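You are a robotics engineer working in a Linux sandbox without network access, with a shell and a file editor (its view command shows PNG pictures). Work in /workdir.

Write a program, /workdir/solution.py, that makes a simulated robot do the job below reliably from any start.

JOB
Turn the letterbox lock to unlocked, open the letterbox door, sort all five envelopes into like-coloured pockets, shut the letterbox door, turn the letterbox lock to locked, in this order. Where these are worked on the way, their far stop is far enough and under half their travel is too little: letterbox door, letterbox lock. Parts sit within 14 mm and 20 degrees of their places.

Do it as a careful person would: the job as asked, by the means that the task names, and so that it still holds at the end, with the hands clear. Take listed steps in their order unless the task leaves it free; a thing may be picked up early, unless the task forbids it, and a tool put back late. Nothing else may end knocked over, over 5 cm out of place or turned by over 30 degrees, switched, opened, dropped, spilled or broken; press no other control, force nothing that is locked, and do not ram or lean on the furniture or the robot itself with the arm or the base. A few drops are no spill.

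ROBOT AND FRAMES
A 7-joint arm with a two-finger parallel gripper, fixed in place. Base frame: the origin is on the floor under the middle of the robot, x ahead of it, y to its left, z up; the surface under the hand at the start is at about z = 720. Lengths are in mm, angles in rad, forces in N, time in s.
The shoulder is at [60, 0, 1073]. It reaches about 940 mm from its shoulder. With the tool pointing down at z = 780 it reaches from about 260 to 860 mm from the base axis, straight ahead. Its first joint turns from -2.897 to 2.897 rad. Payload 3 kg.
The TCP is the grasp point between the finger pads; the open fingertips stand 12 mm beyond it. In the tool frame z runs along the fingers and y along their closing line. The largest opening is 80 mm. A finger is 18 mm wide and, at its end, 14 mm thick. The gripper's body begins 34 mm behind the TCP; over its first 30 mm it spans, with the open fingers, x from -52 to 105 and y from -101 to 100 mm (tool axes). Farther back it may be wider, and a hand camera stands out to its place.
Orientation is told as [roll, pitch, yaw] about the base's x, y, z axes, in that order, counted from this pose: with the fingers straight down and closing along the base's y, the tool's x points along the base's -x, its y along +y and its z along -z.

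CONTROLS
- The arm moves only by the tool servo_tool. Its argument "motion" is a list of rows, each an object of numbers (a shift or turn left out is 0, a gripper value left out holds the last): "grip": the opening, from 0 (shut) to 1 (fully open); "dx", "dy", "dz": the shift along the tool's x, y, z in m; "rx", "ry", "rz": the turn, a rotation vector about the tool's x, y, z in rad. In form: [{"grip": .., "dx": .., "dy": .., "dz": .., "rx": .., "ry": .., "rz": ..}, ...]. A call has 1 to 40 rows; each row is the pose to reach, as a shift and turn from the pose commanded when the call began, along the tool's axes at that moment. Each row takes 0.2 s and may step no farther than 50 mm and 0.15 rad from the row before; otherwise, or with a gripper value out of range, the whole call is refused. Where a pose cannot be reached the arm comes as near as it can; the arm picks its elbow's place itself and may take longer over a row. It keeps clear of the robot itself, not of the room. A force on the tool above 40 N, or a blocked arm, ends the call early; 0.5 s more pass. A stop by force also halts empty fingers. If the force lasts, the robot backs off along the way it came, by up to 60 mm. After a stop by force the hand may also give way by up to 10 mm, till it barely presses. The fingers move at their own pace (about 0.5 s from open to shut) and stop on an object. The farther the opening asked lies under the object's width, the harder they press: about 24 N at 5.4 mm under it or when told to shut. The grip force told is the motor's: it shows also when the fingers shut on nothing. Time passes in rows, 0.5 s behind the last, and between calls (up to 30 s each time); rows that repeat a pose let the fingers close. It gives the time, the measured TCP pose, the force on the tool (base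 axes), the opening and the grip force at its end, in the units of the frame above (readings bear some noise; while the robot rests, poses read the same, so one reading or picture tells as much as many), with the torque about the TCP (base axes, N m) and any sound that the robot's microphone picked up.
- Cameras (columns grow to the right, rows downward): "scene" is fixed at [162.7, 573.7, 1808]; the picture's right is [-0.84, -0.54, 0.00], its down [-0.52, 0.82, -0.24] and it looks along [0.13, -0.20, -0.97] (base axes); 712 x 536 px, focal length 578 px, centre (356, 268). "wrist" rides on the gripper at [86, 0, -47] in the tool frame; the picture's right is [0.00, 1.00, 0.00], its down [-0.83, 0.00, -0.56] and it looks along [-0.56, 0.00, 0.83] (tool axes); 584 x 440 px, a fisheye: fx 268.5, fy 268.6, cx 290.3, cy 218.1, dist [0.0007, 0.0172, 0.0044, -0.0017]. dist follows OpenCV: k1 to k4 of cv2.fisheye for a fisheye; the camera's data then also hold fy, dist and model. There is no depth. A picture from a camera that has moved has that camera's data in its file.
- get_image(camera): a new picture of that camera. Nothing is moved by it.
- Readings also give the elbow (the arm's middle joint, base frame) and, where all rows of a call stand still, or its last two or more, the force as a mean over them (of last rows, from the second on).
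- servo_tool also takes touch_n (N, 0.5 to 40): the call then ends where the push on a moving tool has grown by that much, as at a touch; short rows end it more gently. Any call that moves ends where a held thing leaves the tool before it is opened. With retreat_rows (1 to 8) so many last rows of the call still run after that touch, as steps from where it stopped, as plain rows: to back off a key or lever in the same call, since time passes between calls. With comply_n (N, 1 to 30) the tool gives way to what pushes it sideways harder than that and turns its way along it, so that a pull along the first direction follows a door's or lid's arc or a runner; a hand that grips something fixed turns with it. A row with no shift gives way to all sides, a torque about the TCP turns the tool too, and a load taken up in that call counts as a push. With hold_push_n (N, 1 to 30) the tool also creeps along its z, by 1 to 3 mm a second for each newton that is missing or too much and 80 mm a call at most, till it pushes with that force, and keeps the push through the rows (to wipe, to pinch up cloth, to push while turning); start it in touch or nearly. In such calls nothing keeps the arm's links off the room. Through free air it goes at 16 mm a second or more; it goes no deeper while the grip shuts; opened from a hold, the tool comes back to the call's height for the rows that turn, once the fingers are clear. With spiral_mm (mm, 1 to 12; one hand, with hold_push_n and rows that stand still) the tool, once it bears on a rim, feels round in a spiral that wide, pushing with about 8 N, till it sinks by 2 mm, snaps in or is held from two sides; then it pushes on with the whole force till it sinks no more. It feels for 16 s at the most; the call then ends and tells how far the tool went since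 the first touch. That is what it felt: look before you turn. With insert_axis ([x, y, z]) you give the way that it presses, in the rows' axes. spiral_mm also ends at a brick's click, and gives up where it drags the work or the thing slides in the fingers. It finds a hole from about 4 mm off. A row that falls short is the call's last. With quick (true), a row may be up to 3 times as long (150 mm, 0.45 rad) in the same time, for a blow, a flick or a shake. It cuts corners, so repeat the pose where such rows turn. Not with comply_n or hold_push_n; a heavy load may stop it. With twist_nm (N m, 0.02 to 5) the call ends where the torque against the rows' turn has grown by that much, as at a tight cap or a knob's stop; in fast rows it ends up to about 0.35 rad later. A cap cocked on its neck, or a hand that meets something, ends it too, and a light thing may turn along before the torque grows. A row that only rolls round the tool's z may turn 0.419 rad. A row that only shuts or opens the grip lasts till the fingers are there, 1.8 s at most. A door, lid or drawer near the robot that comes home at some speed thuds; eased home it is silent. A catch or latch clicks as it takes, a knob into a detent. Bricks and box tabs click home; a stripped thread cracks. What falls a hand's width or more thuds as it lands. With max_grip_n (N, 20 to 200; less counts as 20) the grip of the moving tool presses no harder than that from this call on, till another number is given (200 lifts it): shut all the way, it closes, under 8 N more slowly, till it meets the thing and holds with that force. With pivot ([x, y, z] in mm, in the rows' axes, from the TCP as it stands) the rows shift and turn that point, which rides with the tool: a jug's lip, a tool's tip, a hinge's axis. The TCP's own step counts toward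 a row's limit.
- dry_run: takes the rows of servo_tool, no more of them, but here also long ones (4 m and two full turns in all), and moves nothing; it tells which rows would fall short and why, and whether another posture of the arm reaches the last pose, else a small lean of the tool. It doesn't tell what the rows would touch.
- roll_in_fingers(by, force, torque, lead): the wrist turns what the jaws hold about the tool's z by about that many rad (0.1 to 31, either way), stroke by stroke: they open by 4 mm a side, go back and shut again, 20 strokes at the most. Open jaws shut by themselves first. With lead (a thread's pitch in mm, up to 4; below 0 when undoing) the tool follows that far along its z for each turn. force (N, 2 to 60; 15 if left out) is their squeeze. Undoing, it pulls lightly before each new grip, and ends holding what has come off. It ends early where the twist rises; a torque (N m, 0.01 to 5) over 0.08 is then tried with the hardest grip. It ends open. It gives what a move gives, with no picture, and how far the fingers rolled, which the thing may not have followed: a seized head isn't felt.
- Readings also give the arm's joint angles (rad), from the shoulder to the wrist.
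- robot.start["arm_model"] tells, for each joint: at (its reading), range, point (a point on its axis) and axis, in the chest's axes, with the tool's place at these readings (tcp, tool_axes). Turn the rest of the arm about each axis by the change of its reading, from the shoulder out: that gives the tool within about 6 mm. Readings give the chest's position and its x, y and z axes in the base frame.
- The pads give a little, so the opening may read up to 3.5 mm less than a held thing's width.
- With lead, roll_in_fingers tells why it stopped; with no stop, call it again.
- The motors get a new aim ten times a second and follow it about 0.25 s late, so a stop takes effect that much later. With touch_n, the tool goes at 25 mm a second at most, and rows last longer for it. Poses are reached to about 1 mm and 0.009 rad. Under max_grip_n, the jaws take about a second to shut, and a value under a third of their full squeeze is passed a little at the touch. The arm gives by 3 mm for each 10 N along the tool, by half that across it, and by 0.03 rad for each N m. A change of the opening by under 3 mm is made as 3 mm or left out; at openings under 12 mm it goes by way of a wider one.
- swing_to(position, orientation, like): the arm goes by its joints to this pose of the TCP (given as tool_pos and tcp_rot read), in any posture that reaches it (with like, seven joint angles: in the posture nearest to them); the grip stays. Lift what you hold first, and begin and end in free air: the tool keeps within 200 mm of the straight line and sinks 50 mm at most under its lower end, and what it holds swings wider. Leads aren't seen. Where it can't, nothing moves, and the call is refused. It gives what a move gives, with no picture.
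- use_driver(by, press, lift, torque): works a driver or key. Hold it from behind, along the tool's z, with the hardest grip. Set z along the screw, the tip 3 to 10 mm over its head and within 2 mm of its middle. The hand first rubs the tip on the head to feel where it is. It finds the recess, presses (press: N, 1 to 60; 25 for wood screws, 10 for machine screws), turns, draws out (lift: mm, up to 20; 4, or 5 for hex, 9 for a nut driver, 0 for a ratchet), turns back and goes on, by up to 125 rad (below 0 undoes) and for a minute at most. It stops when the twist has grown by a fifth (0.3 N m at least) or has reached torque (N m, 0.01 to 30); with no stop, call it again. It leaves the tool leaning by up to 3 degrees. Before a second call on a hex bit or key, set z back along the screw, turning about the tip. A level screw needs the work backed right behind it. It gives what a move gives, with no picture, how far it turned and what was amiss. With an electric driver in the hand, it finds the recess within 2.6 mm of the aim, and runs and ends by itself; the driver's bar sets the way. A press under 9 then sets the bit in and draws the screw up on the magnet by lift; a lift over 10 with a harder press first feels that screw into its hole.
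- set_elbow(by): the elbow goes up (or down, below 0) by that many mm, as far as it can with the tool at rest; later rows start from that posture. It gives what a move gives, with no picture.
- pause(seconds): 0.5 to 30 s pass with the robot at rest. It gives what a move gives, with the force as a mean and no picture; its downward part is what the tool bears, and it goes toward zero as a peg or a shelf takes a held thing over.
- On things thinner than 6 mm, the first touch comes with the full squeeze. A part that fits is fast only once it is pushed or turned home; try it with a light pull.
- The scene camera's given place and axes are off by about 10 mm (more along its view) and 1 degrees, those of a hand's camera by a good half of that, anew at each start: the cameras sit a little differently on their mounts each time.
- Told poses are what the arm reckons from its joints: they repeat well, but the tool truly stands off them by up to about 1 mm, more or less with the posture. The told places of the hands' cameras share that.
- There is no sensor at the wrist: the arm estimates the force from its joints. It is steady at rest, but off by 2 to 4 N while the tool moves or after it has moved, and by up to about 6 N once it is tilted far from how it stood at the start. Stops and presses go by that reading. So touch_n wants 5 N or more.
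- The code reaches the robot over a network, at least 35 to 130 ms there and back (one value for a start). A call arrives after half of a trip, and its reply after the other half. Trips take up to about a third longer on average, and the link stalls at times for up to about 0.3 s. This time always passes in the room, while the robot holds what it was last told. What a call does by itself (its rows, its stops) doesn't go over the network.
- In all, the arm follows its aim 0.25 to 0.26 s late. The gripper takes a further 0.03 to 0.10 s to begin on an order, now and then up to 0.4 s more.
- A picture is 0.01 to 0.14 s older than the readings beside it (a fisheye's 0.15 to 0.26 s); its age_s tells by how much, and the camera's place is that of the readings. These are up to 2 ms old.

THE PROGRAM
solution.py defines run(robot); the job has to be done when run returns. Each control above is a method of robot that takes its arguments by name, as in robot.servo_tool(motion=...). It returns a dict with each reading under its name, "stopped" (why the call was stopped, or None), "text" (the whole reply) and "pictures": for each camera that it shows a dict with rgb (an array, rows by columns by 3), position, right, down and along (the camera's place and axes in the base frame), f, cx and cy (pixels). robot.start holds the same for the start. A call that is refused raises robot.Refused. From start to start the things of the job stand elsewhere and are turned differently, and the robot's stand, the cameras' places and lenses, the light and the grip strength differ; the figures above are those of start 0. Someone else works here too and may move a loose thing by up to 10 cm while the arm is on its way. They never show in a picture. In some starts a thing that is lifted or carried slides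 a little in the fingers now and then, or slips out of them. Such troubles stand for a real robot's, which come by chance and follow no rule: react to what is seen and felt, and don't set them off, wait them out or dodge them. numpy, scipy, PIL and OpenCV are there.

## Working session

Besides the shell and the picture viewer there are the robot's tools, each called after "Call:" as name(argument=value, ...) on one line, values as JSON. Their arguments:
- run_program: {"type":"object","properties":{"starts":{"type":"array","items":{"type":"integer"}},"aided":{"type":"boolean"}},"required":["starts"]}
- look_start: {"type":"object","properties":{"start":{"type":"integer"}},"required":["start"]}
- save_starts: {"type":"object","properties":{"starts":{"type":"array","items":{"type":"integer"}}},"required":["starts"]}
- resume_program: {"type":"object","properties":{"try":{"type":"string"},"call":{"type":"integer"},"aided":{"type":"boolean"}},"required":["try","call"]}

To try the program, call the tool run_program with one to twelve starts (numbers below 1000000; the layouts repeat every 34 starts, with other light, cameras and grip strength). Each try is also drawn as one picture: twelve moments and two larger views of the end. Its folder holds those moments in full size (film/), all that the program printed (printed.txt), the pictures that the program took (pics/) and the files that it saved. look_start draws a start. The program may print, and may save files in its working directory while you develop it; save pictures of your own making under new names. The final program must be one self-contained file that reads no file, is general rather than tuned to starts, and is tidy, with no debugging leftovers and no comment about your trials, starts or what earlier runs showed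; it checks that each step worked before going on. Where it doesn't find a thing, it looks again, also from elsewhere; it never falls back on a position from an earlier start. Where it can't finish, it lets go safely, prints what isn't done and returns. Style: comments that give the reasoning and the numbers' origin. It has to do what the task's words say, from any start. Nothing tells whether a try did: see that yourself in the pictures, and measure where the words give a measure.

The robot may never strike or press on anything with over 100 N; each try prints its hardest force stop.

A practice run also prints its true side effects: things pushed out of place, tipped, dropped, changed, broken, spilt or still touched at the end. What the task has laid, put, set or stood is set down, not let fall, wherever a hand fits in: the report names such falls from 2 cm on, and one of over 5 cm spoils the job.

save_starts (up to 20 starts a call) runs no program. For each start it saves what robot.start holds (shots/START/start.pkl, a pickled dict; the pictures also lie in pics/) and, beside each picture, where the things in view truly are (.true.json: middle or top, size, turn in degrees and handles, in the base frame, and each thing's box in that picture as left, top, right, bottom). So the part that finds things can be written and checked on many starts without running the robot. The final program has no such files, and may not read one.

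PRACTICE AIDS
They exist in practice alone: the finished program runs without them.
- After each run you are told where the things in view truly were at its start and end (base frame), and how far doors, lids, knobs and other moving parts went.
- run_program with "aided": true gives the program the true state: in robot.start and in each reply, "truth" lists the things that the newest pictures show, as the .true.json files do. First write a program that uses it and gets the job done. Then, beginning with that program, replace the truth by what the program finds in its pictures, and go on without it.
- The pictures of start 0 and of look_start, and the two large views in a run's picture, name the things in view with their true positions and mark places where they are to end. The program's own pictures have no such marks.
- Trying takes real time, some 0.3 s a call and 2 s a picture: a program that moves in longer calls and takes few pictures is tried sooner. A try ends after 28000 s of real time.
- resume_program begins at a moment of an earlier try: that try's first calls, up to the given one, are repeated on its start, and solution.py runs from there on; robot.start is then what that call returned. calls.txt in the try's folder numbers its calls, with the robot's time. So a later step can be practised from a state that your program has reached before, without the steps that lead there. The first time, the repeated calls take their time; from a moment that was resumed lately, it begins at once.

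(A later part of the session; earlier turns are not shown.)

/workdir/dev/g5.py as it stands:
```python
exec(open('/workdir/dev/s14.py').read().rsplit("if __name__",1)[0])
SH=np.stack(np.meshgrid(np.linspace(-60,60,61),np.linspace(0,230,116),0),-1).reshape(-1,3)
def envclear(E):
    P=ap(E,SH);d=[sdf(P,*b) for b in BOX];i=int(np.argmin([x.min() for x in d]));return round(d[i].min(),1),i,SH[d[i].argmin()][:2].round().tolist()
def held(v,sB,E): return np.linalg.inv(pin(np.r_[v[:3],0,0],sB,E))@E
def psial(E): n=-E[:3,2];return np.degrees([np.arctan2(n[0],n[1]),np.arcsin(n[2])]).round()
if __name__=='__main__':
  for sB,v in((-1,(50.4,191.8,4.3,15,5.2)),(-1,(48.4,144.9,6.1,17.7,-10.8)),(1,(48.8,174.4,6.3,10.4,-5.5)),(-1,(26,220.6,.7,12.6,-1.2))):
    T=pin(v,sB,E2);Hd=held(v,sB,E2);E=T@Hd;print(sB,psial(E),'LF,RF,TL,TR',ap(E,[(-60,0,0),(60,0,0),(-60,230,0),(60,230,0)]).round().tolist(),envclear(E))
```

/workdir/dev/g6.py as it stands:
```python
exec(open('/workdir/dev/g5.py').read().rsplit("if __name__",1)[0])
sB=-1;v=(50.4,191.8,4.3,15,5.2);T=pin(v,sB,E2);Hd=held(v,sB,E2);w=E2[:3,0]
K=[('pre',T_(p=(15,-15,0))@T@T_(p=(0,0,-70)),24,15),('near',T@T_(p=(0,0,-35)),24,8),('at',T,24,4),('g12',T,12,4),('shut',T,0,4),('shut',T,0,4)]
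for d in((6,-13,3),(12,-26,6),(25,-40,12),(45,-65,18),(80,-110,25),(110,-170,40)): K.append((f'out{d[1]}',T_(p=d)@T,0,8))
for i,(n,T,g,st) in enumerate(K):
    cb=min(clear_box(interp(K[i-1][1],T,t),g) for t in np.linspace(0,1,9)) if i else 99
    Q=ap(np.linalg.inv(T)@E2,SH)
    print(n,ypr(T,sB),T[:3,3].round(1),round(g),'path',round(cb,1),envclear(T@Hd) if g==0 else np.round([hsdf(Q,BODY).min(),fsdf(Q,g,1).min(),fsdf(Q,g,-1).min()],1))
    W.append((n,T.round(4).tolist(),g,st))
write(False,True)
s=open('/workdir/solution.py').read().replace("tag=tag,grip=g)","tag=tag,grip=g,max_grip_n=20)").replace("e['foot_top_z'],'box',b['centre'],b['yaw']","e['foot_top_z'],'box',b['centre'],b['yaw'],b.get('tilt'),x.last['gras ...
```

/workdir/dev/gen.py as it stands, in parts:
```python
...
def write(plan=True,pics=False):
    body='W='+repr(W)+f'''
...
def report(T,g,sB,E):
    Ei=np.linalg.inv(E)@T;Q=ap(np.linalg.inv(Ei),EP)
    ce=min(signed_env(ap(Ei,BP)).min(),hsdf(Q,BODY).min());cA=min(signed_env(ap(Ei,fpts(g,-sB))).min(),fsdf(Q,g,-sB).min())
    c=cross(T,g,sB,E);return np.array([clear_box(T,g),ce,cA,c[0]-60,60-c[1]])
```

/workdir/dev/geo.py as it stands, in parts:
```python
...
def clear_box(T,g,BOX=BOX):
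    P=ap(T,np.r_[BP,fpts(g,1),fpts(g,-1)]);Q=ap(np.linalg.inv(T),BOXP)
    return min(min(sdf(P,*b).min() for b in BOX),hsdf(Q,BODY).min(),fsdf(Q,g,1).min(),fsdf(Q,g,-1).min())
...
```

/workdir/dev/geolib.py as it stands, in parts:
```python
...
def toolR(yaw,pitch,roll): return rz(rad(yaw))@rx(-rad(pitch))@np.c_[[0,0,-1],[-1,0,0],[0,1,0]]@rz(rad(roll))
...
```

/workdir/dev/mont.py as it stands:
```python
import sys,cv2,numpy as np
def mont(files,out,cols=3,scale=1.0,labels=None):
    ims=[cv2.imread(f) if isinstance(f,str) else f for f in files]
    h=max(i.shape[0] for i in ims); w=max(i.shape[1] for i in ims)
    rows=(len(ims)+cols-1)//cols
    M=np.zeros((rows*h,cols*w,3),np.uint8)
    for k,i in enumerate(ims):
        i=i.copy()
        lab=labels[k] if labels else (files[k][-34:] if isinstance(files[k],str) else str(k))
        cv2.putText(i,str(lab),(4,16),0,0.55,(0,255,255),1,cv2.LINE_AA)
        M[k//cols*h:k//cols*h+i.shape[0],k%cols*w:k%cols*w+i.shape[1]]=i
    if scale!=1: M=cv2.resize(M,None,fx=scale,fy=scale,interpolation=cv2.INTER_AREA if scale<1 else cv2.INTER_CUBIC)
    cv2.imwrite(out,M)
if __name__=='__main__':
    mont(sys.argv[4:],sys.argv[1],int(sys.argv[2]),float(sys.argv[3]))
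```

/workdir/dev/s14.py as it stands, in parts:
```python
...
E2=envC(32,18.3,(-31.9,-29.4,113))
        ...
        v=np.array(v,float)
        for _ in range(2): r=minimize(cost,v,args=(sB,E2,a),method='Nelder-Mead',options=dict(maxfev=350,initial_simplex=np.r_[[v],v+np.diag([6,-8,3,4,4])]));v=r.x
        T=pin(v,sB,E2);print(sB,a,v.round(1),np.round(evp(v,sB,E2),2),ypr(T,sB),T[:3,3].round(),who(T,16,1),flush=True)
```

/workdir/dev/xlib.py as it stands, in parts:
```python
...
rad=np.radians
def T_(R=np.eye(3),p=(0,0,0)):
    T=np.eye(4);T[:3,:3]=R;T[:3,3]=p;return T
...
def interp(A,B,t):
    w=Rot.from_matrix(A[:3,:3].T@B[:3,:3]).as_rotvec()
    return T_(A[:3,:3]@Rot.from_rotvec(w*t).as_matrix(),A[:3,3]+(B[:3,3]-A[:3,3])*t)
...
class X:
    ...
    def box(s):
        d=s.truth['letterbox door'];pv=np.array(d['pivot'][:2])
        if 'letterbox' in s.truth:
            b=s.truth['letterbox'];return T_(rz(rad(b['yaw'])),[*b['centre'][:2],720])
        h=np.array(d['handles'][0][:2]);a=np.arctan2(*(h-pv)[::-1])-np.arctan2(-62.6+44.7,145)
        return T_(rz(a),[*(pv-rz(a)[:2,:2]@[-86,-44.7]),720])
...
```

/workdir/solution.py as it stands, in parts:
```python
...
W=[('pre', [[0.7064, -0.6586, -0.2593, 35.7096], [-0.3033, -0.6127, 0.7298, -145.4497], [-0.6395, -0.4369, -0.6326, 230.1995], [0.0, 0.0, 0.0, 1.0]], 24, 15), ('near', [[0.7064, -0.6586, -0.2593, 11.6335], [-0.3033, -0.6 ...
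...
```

```bash
cd /workdir/dev
cat > s15.py <<'EOF'
exec(open('/workdir/dev/g5.py').read().rsplit("if __name__",1)[0])
sB=-1
def hookp(v,E,press=0):
    # B's pad touches the back face with its nearest point, v[4] inside the right edge
    R=toolR(*rad(v[:3]));P=ap(np.linalg.inv(E)@T_(R),(FPARTS[0]['P']+[0,40,0])*[1,sB,1]);c=P[P[:,2].argsort()[-4:]].mean(0)
    T=T_(R,E[:3,:3]@(np.array([60-v[4],v[3],-12])-c))
    q=(FPD+[0,40,0])*[1,sB,1];P=ap(np.linalg.inv(E)@T,q);m=P[:,0]<60;k=np.flatnonzero(m)[P[m,2].argmax()] if m.any() else 0
    T[:3,3]+=E[:3,2]*(press-P[k,2]);return T,q[k]
def ev(v,E):
    T,k=hookp(v,E);r=report(T,80,sB,E);return np.r_[r[:3],k]
def cost(v,E,s):
    v=np.r_[v[:3],s,v[3]];r=ev(v,E);return -min(r[0],r[1]+2,r[2],v[4]+4,14)+max(0,36-v[1])+max(0,-r[5]-6.1)
if __name__=='__main__':
  for s in(70,85,100,130):
    v=np.array([30,36,-33,6.])
    for _ in range(2): v=minimize(cost,v,args=(E2,s),method='Nelder-Mead',options=dict(maxfev=200,initial_simplex=np.r_[[v],v+np.diag([-6,4,8,2])])).x
    print(s,v.round(1),ev(np.r_[v[:3],s,v[3]],E2).round(1),flush=True)
EOF
python s15.py
```

```text
70 [ 16.   40.8 -49.9   2.4] [  6.4   4.4  40.7  -9.  -40.   -6. ]
85 [ 20.6  36.  -49.9   4.2] [  8.2   6.2  38.6  -9.  -40.   -6. ]
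100 [ 22.5  36.  -43.8   4.7] [  8.7   6.7  40.6  -9.  -40.   -6. ]
130 [ 31.1  36.  -34.    5.7] [  9.7   7.7  43.8  -9.  -40.   -6. ]
```

```bash
cd /workdir/dev && cat > g7.py <<'EOF'
exec(open('/workdir/dev/s15.py').read().rsplit("if __name__",1)[0])
v=np.array([27,36,-38,112,7.5]);w,u,n=E2[:3,:3].T
T,k=hookp(v,E2,-3);T0=hookp(v,E2,0)[0]
K=[('pre',T@T_(p=(0,0,-60)),80,15),('at',T,80,5)]
for p,l in((1.5,0),(3,0),(3.5,4),(4,8),(4.5,12),(5,16),(6,20),(8,24),(14,26),(20,26)): K.append((f'p{p}l{l}',T_(p=n*p+u*l+w*l*.1)@T0,80,4))
K.append(('off',T_(p=w*5-n*3)@K[-1][1]@T_(p=(0,0,-35)),80,5));K.append(('away',K[-1][1]@T_(p=(0,0,-70)),80,10))
for i,(nm,T,g,st) in enumerate(K):
    cb=min(clear_box(interp(K[i-1][1],T,t),g) for t in np.linspace(0,1,9)) if i else 99
    print(nm,ypr(T,sB),T[:3,3].round(1),round(g),'path',round(cb,1),report(T,g,sB,E2).round(1))
    W.append((nm,T.round(4).tolist(),g,st))
write(False,True)
EOF
python g7.py | sed 's/np.float64//g' | grep path
```

```text
pre [ 27.  36. -38.] [  17.5 -124.6  129. ] 80 path 99 [ 34.5  37.7  49.2  22.  -21.4]
at [ 27.  36. -38.] [ -4.5 -81.3  93.7] 80 path 5.7 [  6.    5.1  40.7 939.   20.2]
p1.5l0 [ 27.  36. -38.] [ -6.8 -84.9  92.3] 80 path 6.0 [  9.5   5.8  43.7 -12.6  20.2]
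p3l0 [ 27.  36. -38.] [ -7.5 -86.1  91.9] 80 path 9.5 [  9.7   6.2  44.  -17.5  20.2]
p3.5l4 [ 27.  36. -38.] [ -8.1 -87.8  95.5] 80 path 9.7 [ 11.1   6.3  44.5 -18.8  19.8]
p4l8 [ 27.  36. -38.] [ -8.7 -89.5  99.1] 80 path 10.7 [ 11.5   6.3  44.1 -19.3  19.4]
p4.5l12 [ 27.  36. -38.] [ -9.2 -91.2 102.8] 80 path 11.5 [ 13.1   7.3  45.2 -18.9  19. ]
p5l16 [ 27.  36. -38.] [ -9.8 -92.9 106.4] 80 path 12.7 [ 13.2   7.2  45.  -18.5  18.6]
p6l20 [ 27.  36. -38.] [-10.6 -94.9 109.9] 80 path 13.2 [ 15.6   7.6  45.4 -18.   18.2]
p8l24 [ 27.  36. -38.] [-12.  -97.8 113.1] 80 path 15.6 [ 16.4   8.3  46.8 -17.4  17.8]
p14l26 [ 27.  36. -38.] [ -15.2 -103.3  113.1] 80 path 16.4 [ 21.6   8.9  49.6 -16.6  17.6]
p20l26 [ 27.  36. -38.] [ -18.2 -108.1  111.2] 80 path 21.6 [25.9  8.9 52.9  4.  17.6]
off [ 27.  36. -38.] [   0.4 -133.6  132.7] 80 path 25.9 [ 43.3  32.3  56.2 939.  -11.7]
away [ 27.  36. -38.] [  26.1 -184.1  173.9] 80 path 43.3 [ 67.1  81.7  66.1 939.  -60.2]
```

Call:
resume_program(try="runs/016_start32", call=87, aided=true)

```text
start 32: the program ran to its end; ended at 111 s after 30 calls; force stops 0; side effects: none; picture: runs/018_start32/film.png
truly, at the start (base frame, mm): letterbox door middle [677.0, 274.0, 858.0], turned to 0.0 degrees (shut 0.0, open 112.0); sorting rack middle [697.0, -77.0, 776.0], turned 162.0 degrees; brown envelope middle [721.0, 246.0, 832.0], turned 156.0 degrees; red envelope middle [437.0, -80.0, 781.0], turned -66.0 degrees; purple envelope middle [379.0, -106.0, 781.0], turned -66.0 degrees; orange envelope middle [466.0, -67.0, 781.0], turned -66.0 degrees; teal envelope middle [408.0, -93.0, 781.0], turned -66.0 degrees; black key middle [645.0, 224.0, 863.0], turned -24.0 degrees; letterbox middle [717.0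, 256.0, 866.0], turned -114.0 degrees
truly, at the end (base frame, mm): letterbox lock middle [612.0, 462.0, 855.0], turned to 81.7 degrees (shut 0.0, open 90.0); letterbox door middle [656.0, 420.0, 858.0], turned to 111.9 degrees (shut 0.0, open 112.0); sorting rack middle [697.0, -77.0, 776.0], turned 162.0 degrees; brown envelope middle [689.0, 292.0, 836.0], turned -52.0 degrees; red envelope middle [437.0, -80.0, 781.0], turned -66.0 degrees; purple envelope middle [379.0, -106.0, 781.0], turned -66.0 degrees; orange envelope middle [466.0, -67.0, 781.0], turned -66.0 degrees; teal envelope middle [408.0, -93.0, 781.0], turned -66.0 degrees; letterbox middle [711.0, 258.0, 866.0], turned -118.0 degrees
truly, parts that move: letterbox door turns from 0 (shut) to 112 (open) degrees: 0 at the start, 0 to 111.9 on the way, 111.9 at the end; letterbox lock turns from 0 (shut) to 90 (open) degrees: 81.7 at the start, 81.7 to 81.7 on the way, 81.7 at the end
pre env [-31.9 -29.4 113. ] -60.0 108 [724.0, 942.0] box [711.0, 258.0, 866.0] -118.0 op 80.0 t 90.4
at env [-32.8 -29.9 113. ] -60.0 108 [724.0, 942.0] box [711.0, 258.0, 866.0] -118.0 op 80.0 t 93.9
p1.5l0 env [-33.2 -31.3 112. ] -60.0 109 [723.0, 942.0] box [711.0, 258.0, 866.0] -118.0 op 80.0 t 95.0
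p3l0 env [-33.6 -32.6 112. ] -60.0 109 [723.0, 941.0] box [711.0, 258.0, 866.0] -118.0 op 80.0 t 96.0
p3.5l4 env [-34.5 -33.1 112. ] -60.0 109 [723.0, 941.0] box [711.0, 258.0, 866.0] -118.0 op 80.0 t 97.2
p4l8 env [-34.5 -33.1 112. ] -60.0 109 [723.0, 940.0] box [711.0, 258.0, 866.0] -118.0 op 80.0 t 98.4
p4.5l12 env [-34. -34. 111.] -60.0 109 [723.0, 940.0] box [711.0, 258.0, 866.0] -118.0 op 80.0 t 99.6
p5l16 env [-34.5 -33.1 112. ] -60.0 109 [723.0, 940.0] box [711.0, 258.0, 866.0] -118.0 op 80.0 t 100.8
p6l20 env [-34.9 -34.4 111. ] -60.0 109 [722.0, 940.0] box [711.0, 258.0, 866.0] -118.0 op 80.0 t 101.9
p8l24 env [-35.3 -35.8 110. ] -60.0 110 [722.0, 939.0] box [711.0, 258.0, 866.0] -118.0 op 80.0 t 103.2
p14l26 env [-37.9 -39.4 108. ] -60.0 111 [721.0, 936.0] box [711.0, 258.0, 866.0] -118.0 op 80.0 t 104.4
p20l26 env [-40.9 -44.4 106. ] -60.0 112 [719.0, 932.0] box [711.0, 258.0, 866.0] -118.0 op 80.0 t 105.6
off env [-21.5 -34.1 117. ] -55.0 113 [725.0, 948.0] box [711.0, 258.0, 866.0] -118.0 op 80.0 t 108.0
away env [-19.7 -35.4 116. ] -52.0 113 [724.0, 948.0] box [711.0, 258.0, 866.0] -118.0 op 80.0 t 110.2
end env [-19.7 -35.4 116. ] -52.0 113 [724.0, 948.0] box [711.0, 258.0, 866.0] -118.0 op 80.0 t 110.2
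```

```bash
cd /workdir/dev && python mont.py m1.png 3 1.0 ../runs/018_start32/x_0[19]_wrist.png ../runs/018_start32/x_1[1-3]_wrist.png ../runs/018_start32/x_15_scene.png
```

```text
(no output)
```

View /workdir/dev/m1.png

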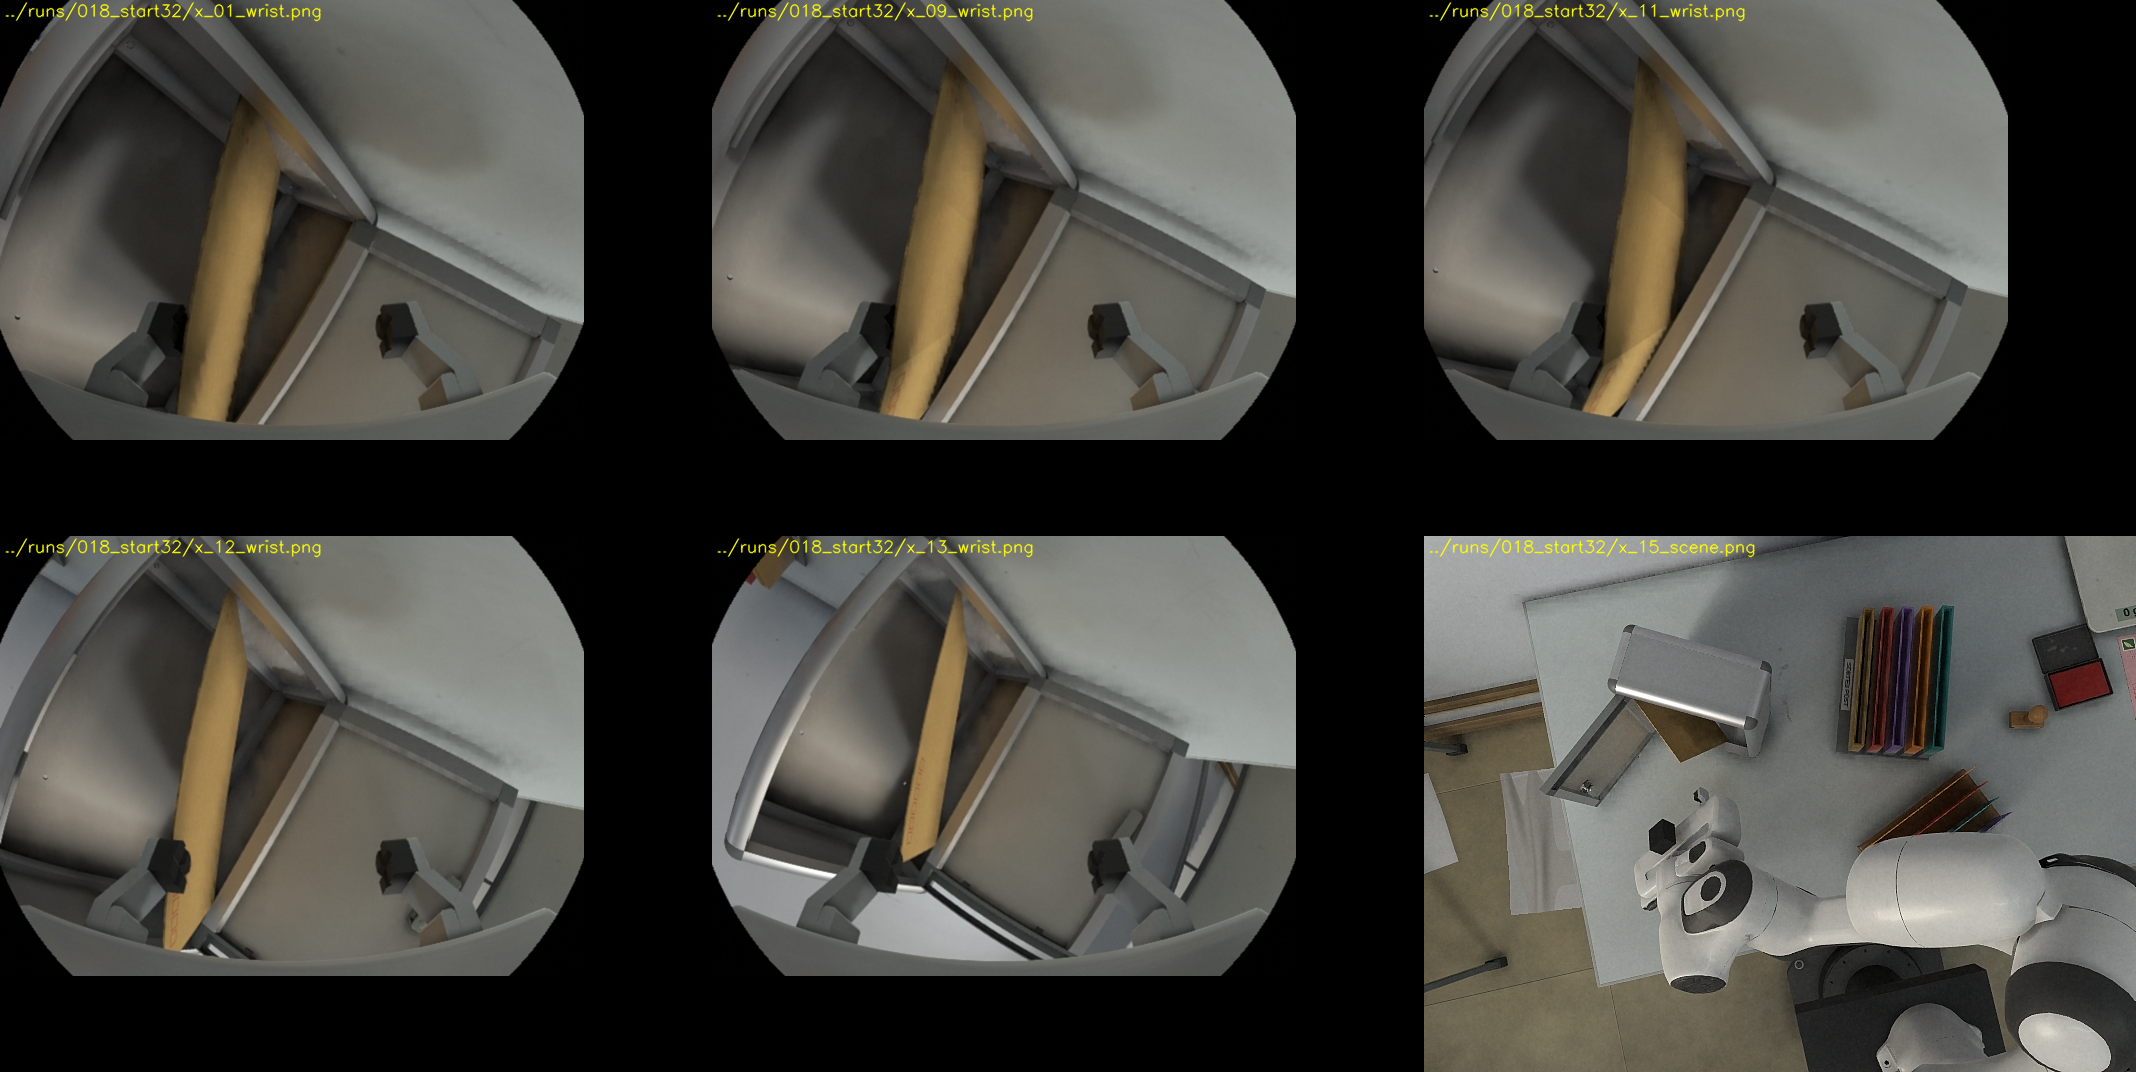

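```bash
cd /workdir; ls; ls dev runs; cat dev/xlib.py
```

```text
dev
pics
runs
shots
solution.py
start0
dev:
cal32.npy
e1.py
e2.py
e3.py
e4.py
e5.py
e6.py
e7.py
g1.py
g2.py
g3.py
g4.py
g5.py
g6.py
g7.py
gen.py
geo.py
geo2.py
geolib.py
kin.py
layouts.py
m1.png
m2.png
mont.py
o1.txt
o2.txt
s1.py
s10.py
s11.py
s12.py
s13.py
s14.py
s15.py
s2.py
s3.py
s4.py
s5.py
s6.py
s7.py
s8.pkl
s8.py
s9.py
t1.py
t2.py
t3.py
t4.py
t5.py
t6.py
t7.py
t8.py
t9.py
tab.py
vis.py
xlib.py
xplan.py

runs:
002_start1
004_start0
005_start0
006_start32
007_start32
008_start32
009_start32
010_start32
011_start32
012_start32
013_start32
014_start32
015_start32
016_start32
017_start32
018_start32
import numpy as np, cv2, pickle, time
from scipy.spatial.transform import Rotation as Rot
R0=np.diag([-1.,1,-1])
def rz(a): return Rot.from_rotvec([0,0,a]).as_matrix()
def rx(a): return Rot.from_rotvec([a,0,0]).as_matrix()
def ry(a): return Rot.from_rotvec([0,a,0]).as_matrix()
rad=np.radians
def T_(R=np.eye(3),p=(0,0,0)):
    T=np.eye(4);T[:3,:3]=R;T[:3,3]=p;return T
def pose_of(r): return T_(Rot.from_euler('xyz',r['tcp_rot']).as_matrix()@R0,r['tool_pos'])
def rpy(T): return Rot.from_matrix(T[:3,:3]@R0).as_euler('xyz').tolist()
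def unit(v): v=np.array(v,float); return v/np.linalg.norm(v)
def frame(z,x):
    z=unit(z);x=np.array(x,float);x=unit(x-z*(x@z));return np.c_[x,np.cross(z,x),z]
def interp(A,B,t):
    w=Rot.from_matrix(A[:3,:3].T@B[:3,:3]).as_rotvec()
    return T_(A[:3,:3]@Rot.from_rotvec(w*t).as_matrix(),A[:3,3]+(B[:3,3]-A[:3,3])*t)
def dist(A,B): return np.linalg.norm(A[:3,3]-B[:3,3]),Rot.from_matrix(A[:3,:3].T@B[:3,:3]).magnitude()
class X:
    def __init__(s,robot):
        s.r=robot;s.last=robot.start;s.cmd=pose_of(s.last);s.n=0;s.truth={};s.note(s.last)
    def note(s,r):
        s.last=r
        tr=r.get('truth')
        if tr:
            for t in (tr['things'] if isinstance(tr,dict) else tr): s.truth[t['name']]=t
    @property
    def T(s): return pose_of(s.last)
    def show(s,tag=''):
        r=s.last
        print(tag,'t',r['time_s'],'p',r['tool_pos'],'F',r['wrist_force'],'M',r['wrist_torque'],'op',r['opening'],r['grasp_force'],'q',r['joint angles'],'stop',r['stopped'],r.get('sound',''),flush=True)
    def path(s,Ts,grip=None,step=40,turn=0.13,tag='',**kw):
        P=[];A=s.cmd
        for B in Ts:
            d,a=dist(A,B);n=max(1,int(np.ceil(max(d/step,a/turn)-1e-6)))
            P+=[interp(A,B,(i+1)/n) for i in range(n)];A=B
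        while P:
            c,P=P[:40],P[40:];rows=[]
            for B in c:
                D=np.linalg.inv(s.cmd)@B;w=Rot.from_matrix(D[:3,:3]).as_rotvec()
                row=dict(zip(('dx','dy','dz','rx','ry','rz'),map(float,[*(D[:3,3]/1000),*w])))
                if grip is not None: row['grip']=grip/80
                rows.append(row)
            r=s.r.servo_tool(motion=rows,**kw);s.note(r)
            d,a=dist(c[-1],s.T)
            if r['stopped'] or d>4 or a>0.04 or 'comply_n' in kw or 'hold_push_n' in kw:
                s.cmd=s.T;print('  off',round(d,1),round(a,3),r['text'].replace('\n',' | ')[:600])
                if r['stopped']: break
            else: s.cmd=c[-1]
        s.show(tag);return r
    def go(s,T,**kw): return s.path([T],**kw)
    def grip(s,g,**kw):
        r=s.r.servo_tool(motion=[{'grip':g/80}]*3,**kw);s.note(r);s.show('grip');return r
    def swing(s,T,like=None):
        kw={} if like is None else {'like':[float(v) for v in like]}
        r=s.r.swing_to(position=T[:3,3].tolist(),orientation=rpy(T),**kw);s.note(r);s.cmd=s.T;s.show('swing');return r
    def pic(s,cam='wrist',name=None):
        r=s.r.get_image(camera=cam);p=dict(r['pictures'][cam]);
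        tr=r.get('truth')
        if tr:
            for t in (tr['things'] if isinstance(tr,dict) else tr): s.truth[t['name']]=t
        p['T']=s.T;p['truth']=dict(s.truth);p['opening']=s.last['opening'];p['q']=s.last['joint angles']
        name=name or f'{s.n:02d}';s.n+=1
        pickle.dump(p,open(f'x_{name}_{cam}.pkl','wb'));cv2.imwrite(f'x_{name}_{cam}.png',p['rgb'][...,::-1]);return p
    def box(s):
        d=s.truth['letterbox door'];pv=np.array(d['pivot'][:2])
        if 'letterbox' in s.truth:
            b=s.truth['letterbox'];return T_(rz(rad(b['yaw'])),[*b['centre'][:2],720])
        h=np.array(d['handles'][0][:2]);a=np.arctan2(*(h-pv)[::-1])-np.arctan2(-62.6+44.7,145)
        return T_(rz(a),[*(pv-rz(a)[:2,:2]@[-86,-44.7]),720])
    def thing(s,n):
        b=s.truth[n];return T_(rz(rad(b['yaw'])),[*b['centre'][:2],720])
```

```bash
cd /workdir; cat gen.py geo.py geo2.py g4.py g5.py g6.py
```

```text
cat: gen.py: No such file or directory
cat: geo.py: No such file or directory
cat: geo2.py: No such file or directory
cat: g4.py: No such file or directory
cat: g5.py: No such file or directory
cat: g6.py: No such file or directory
```

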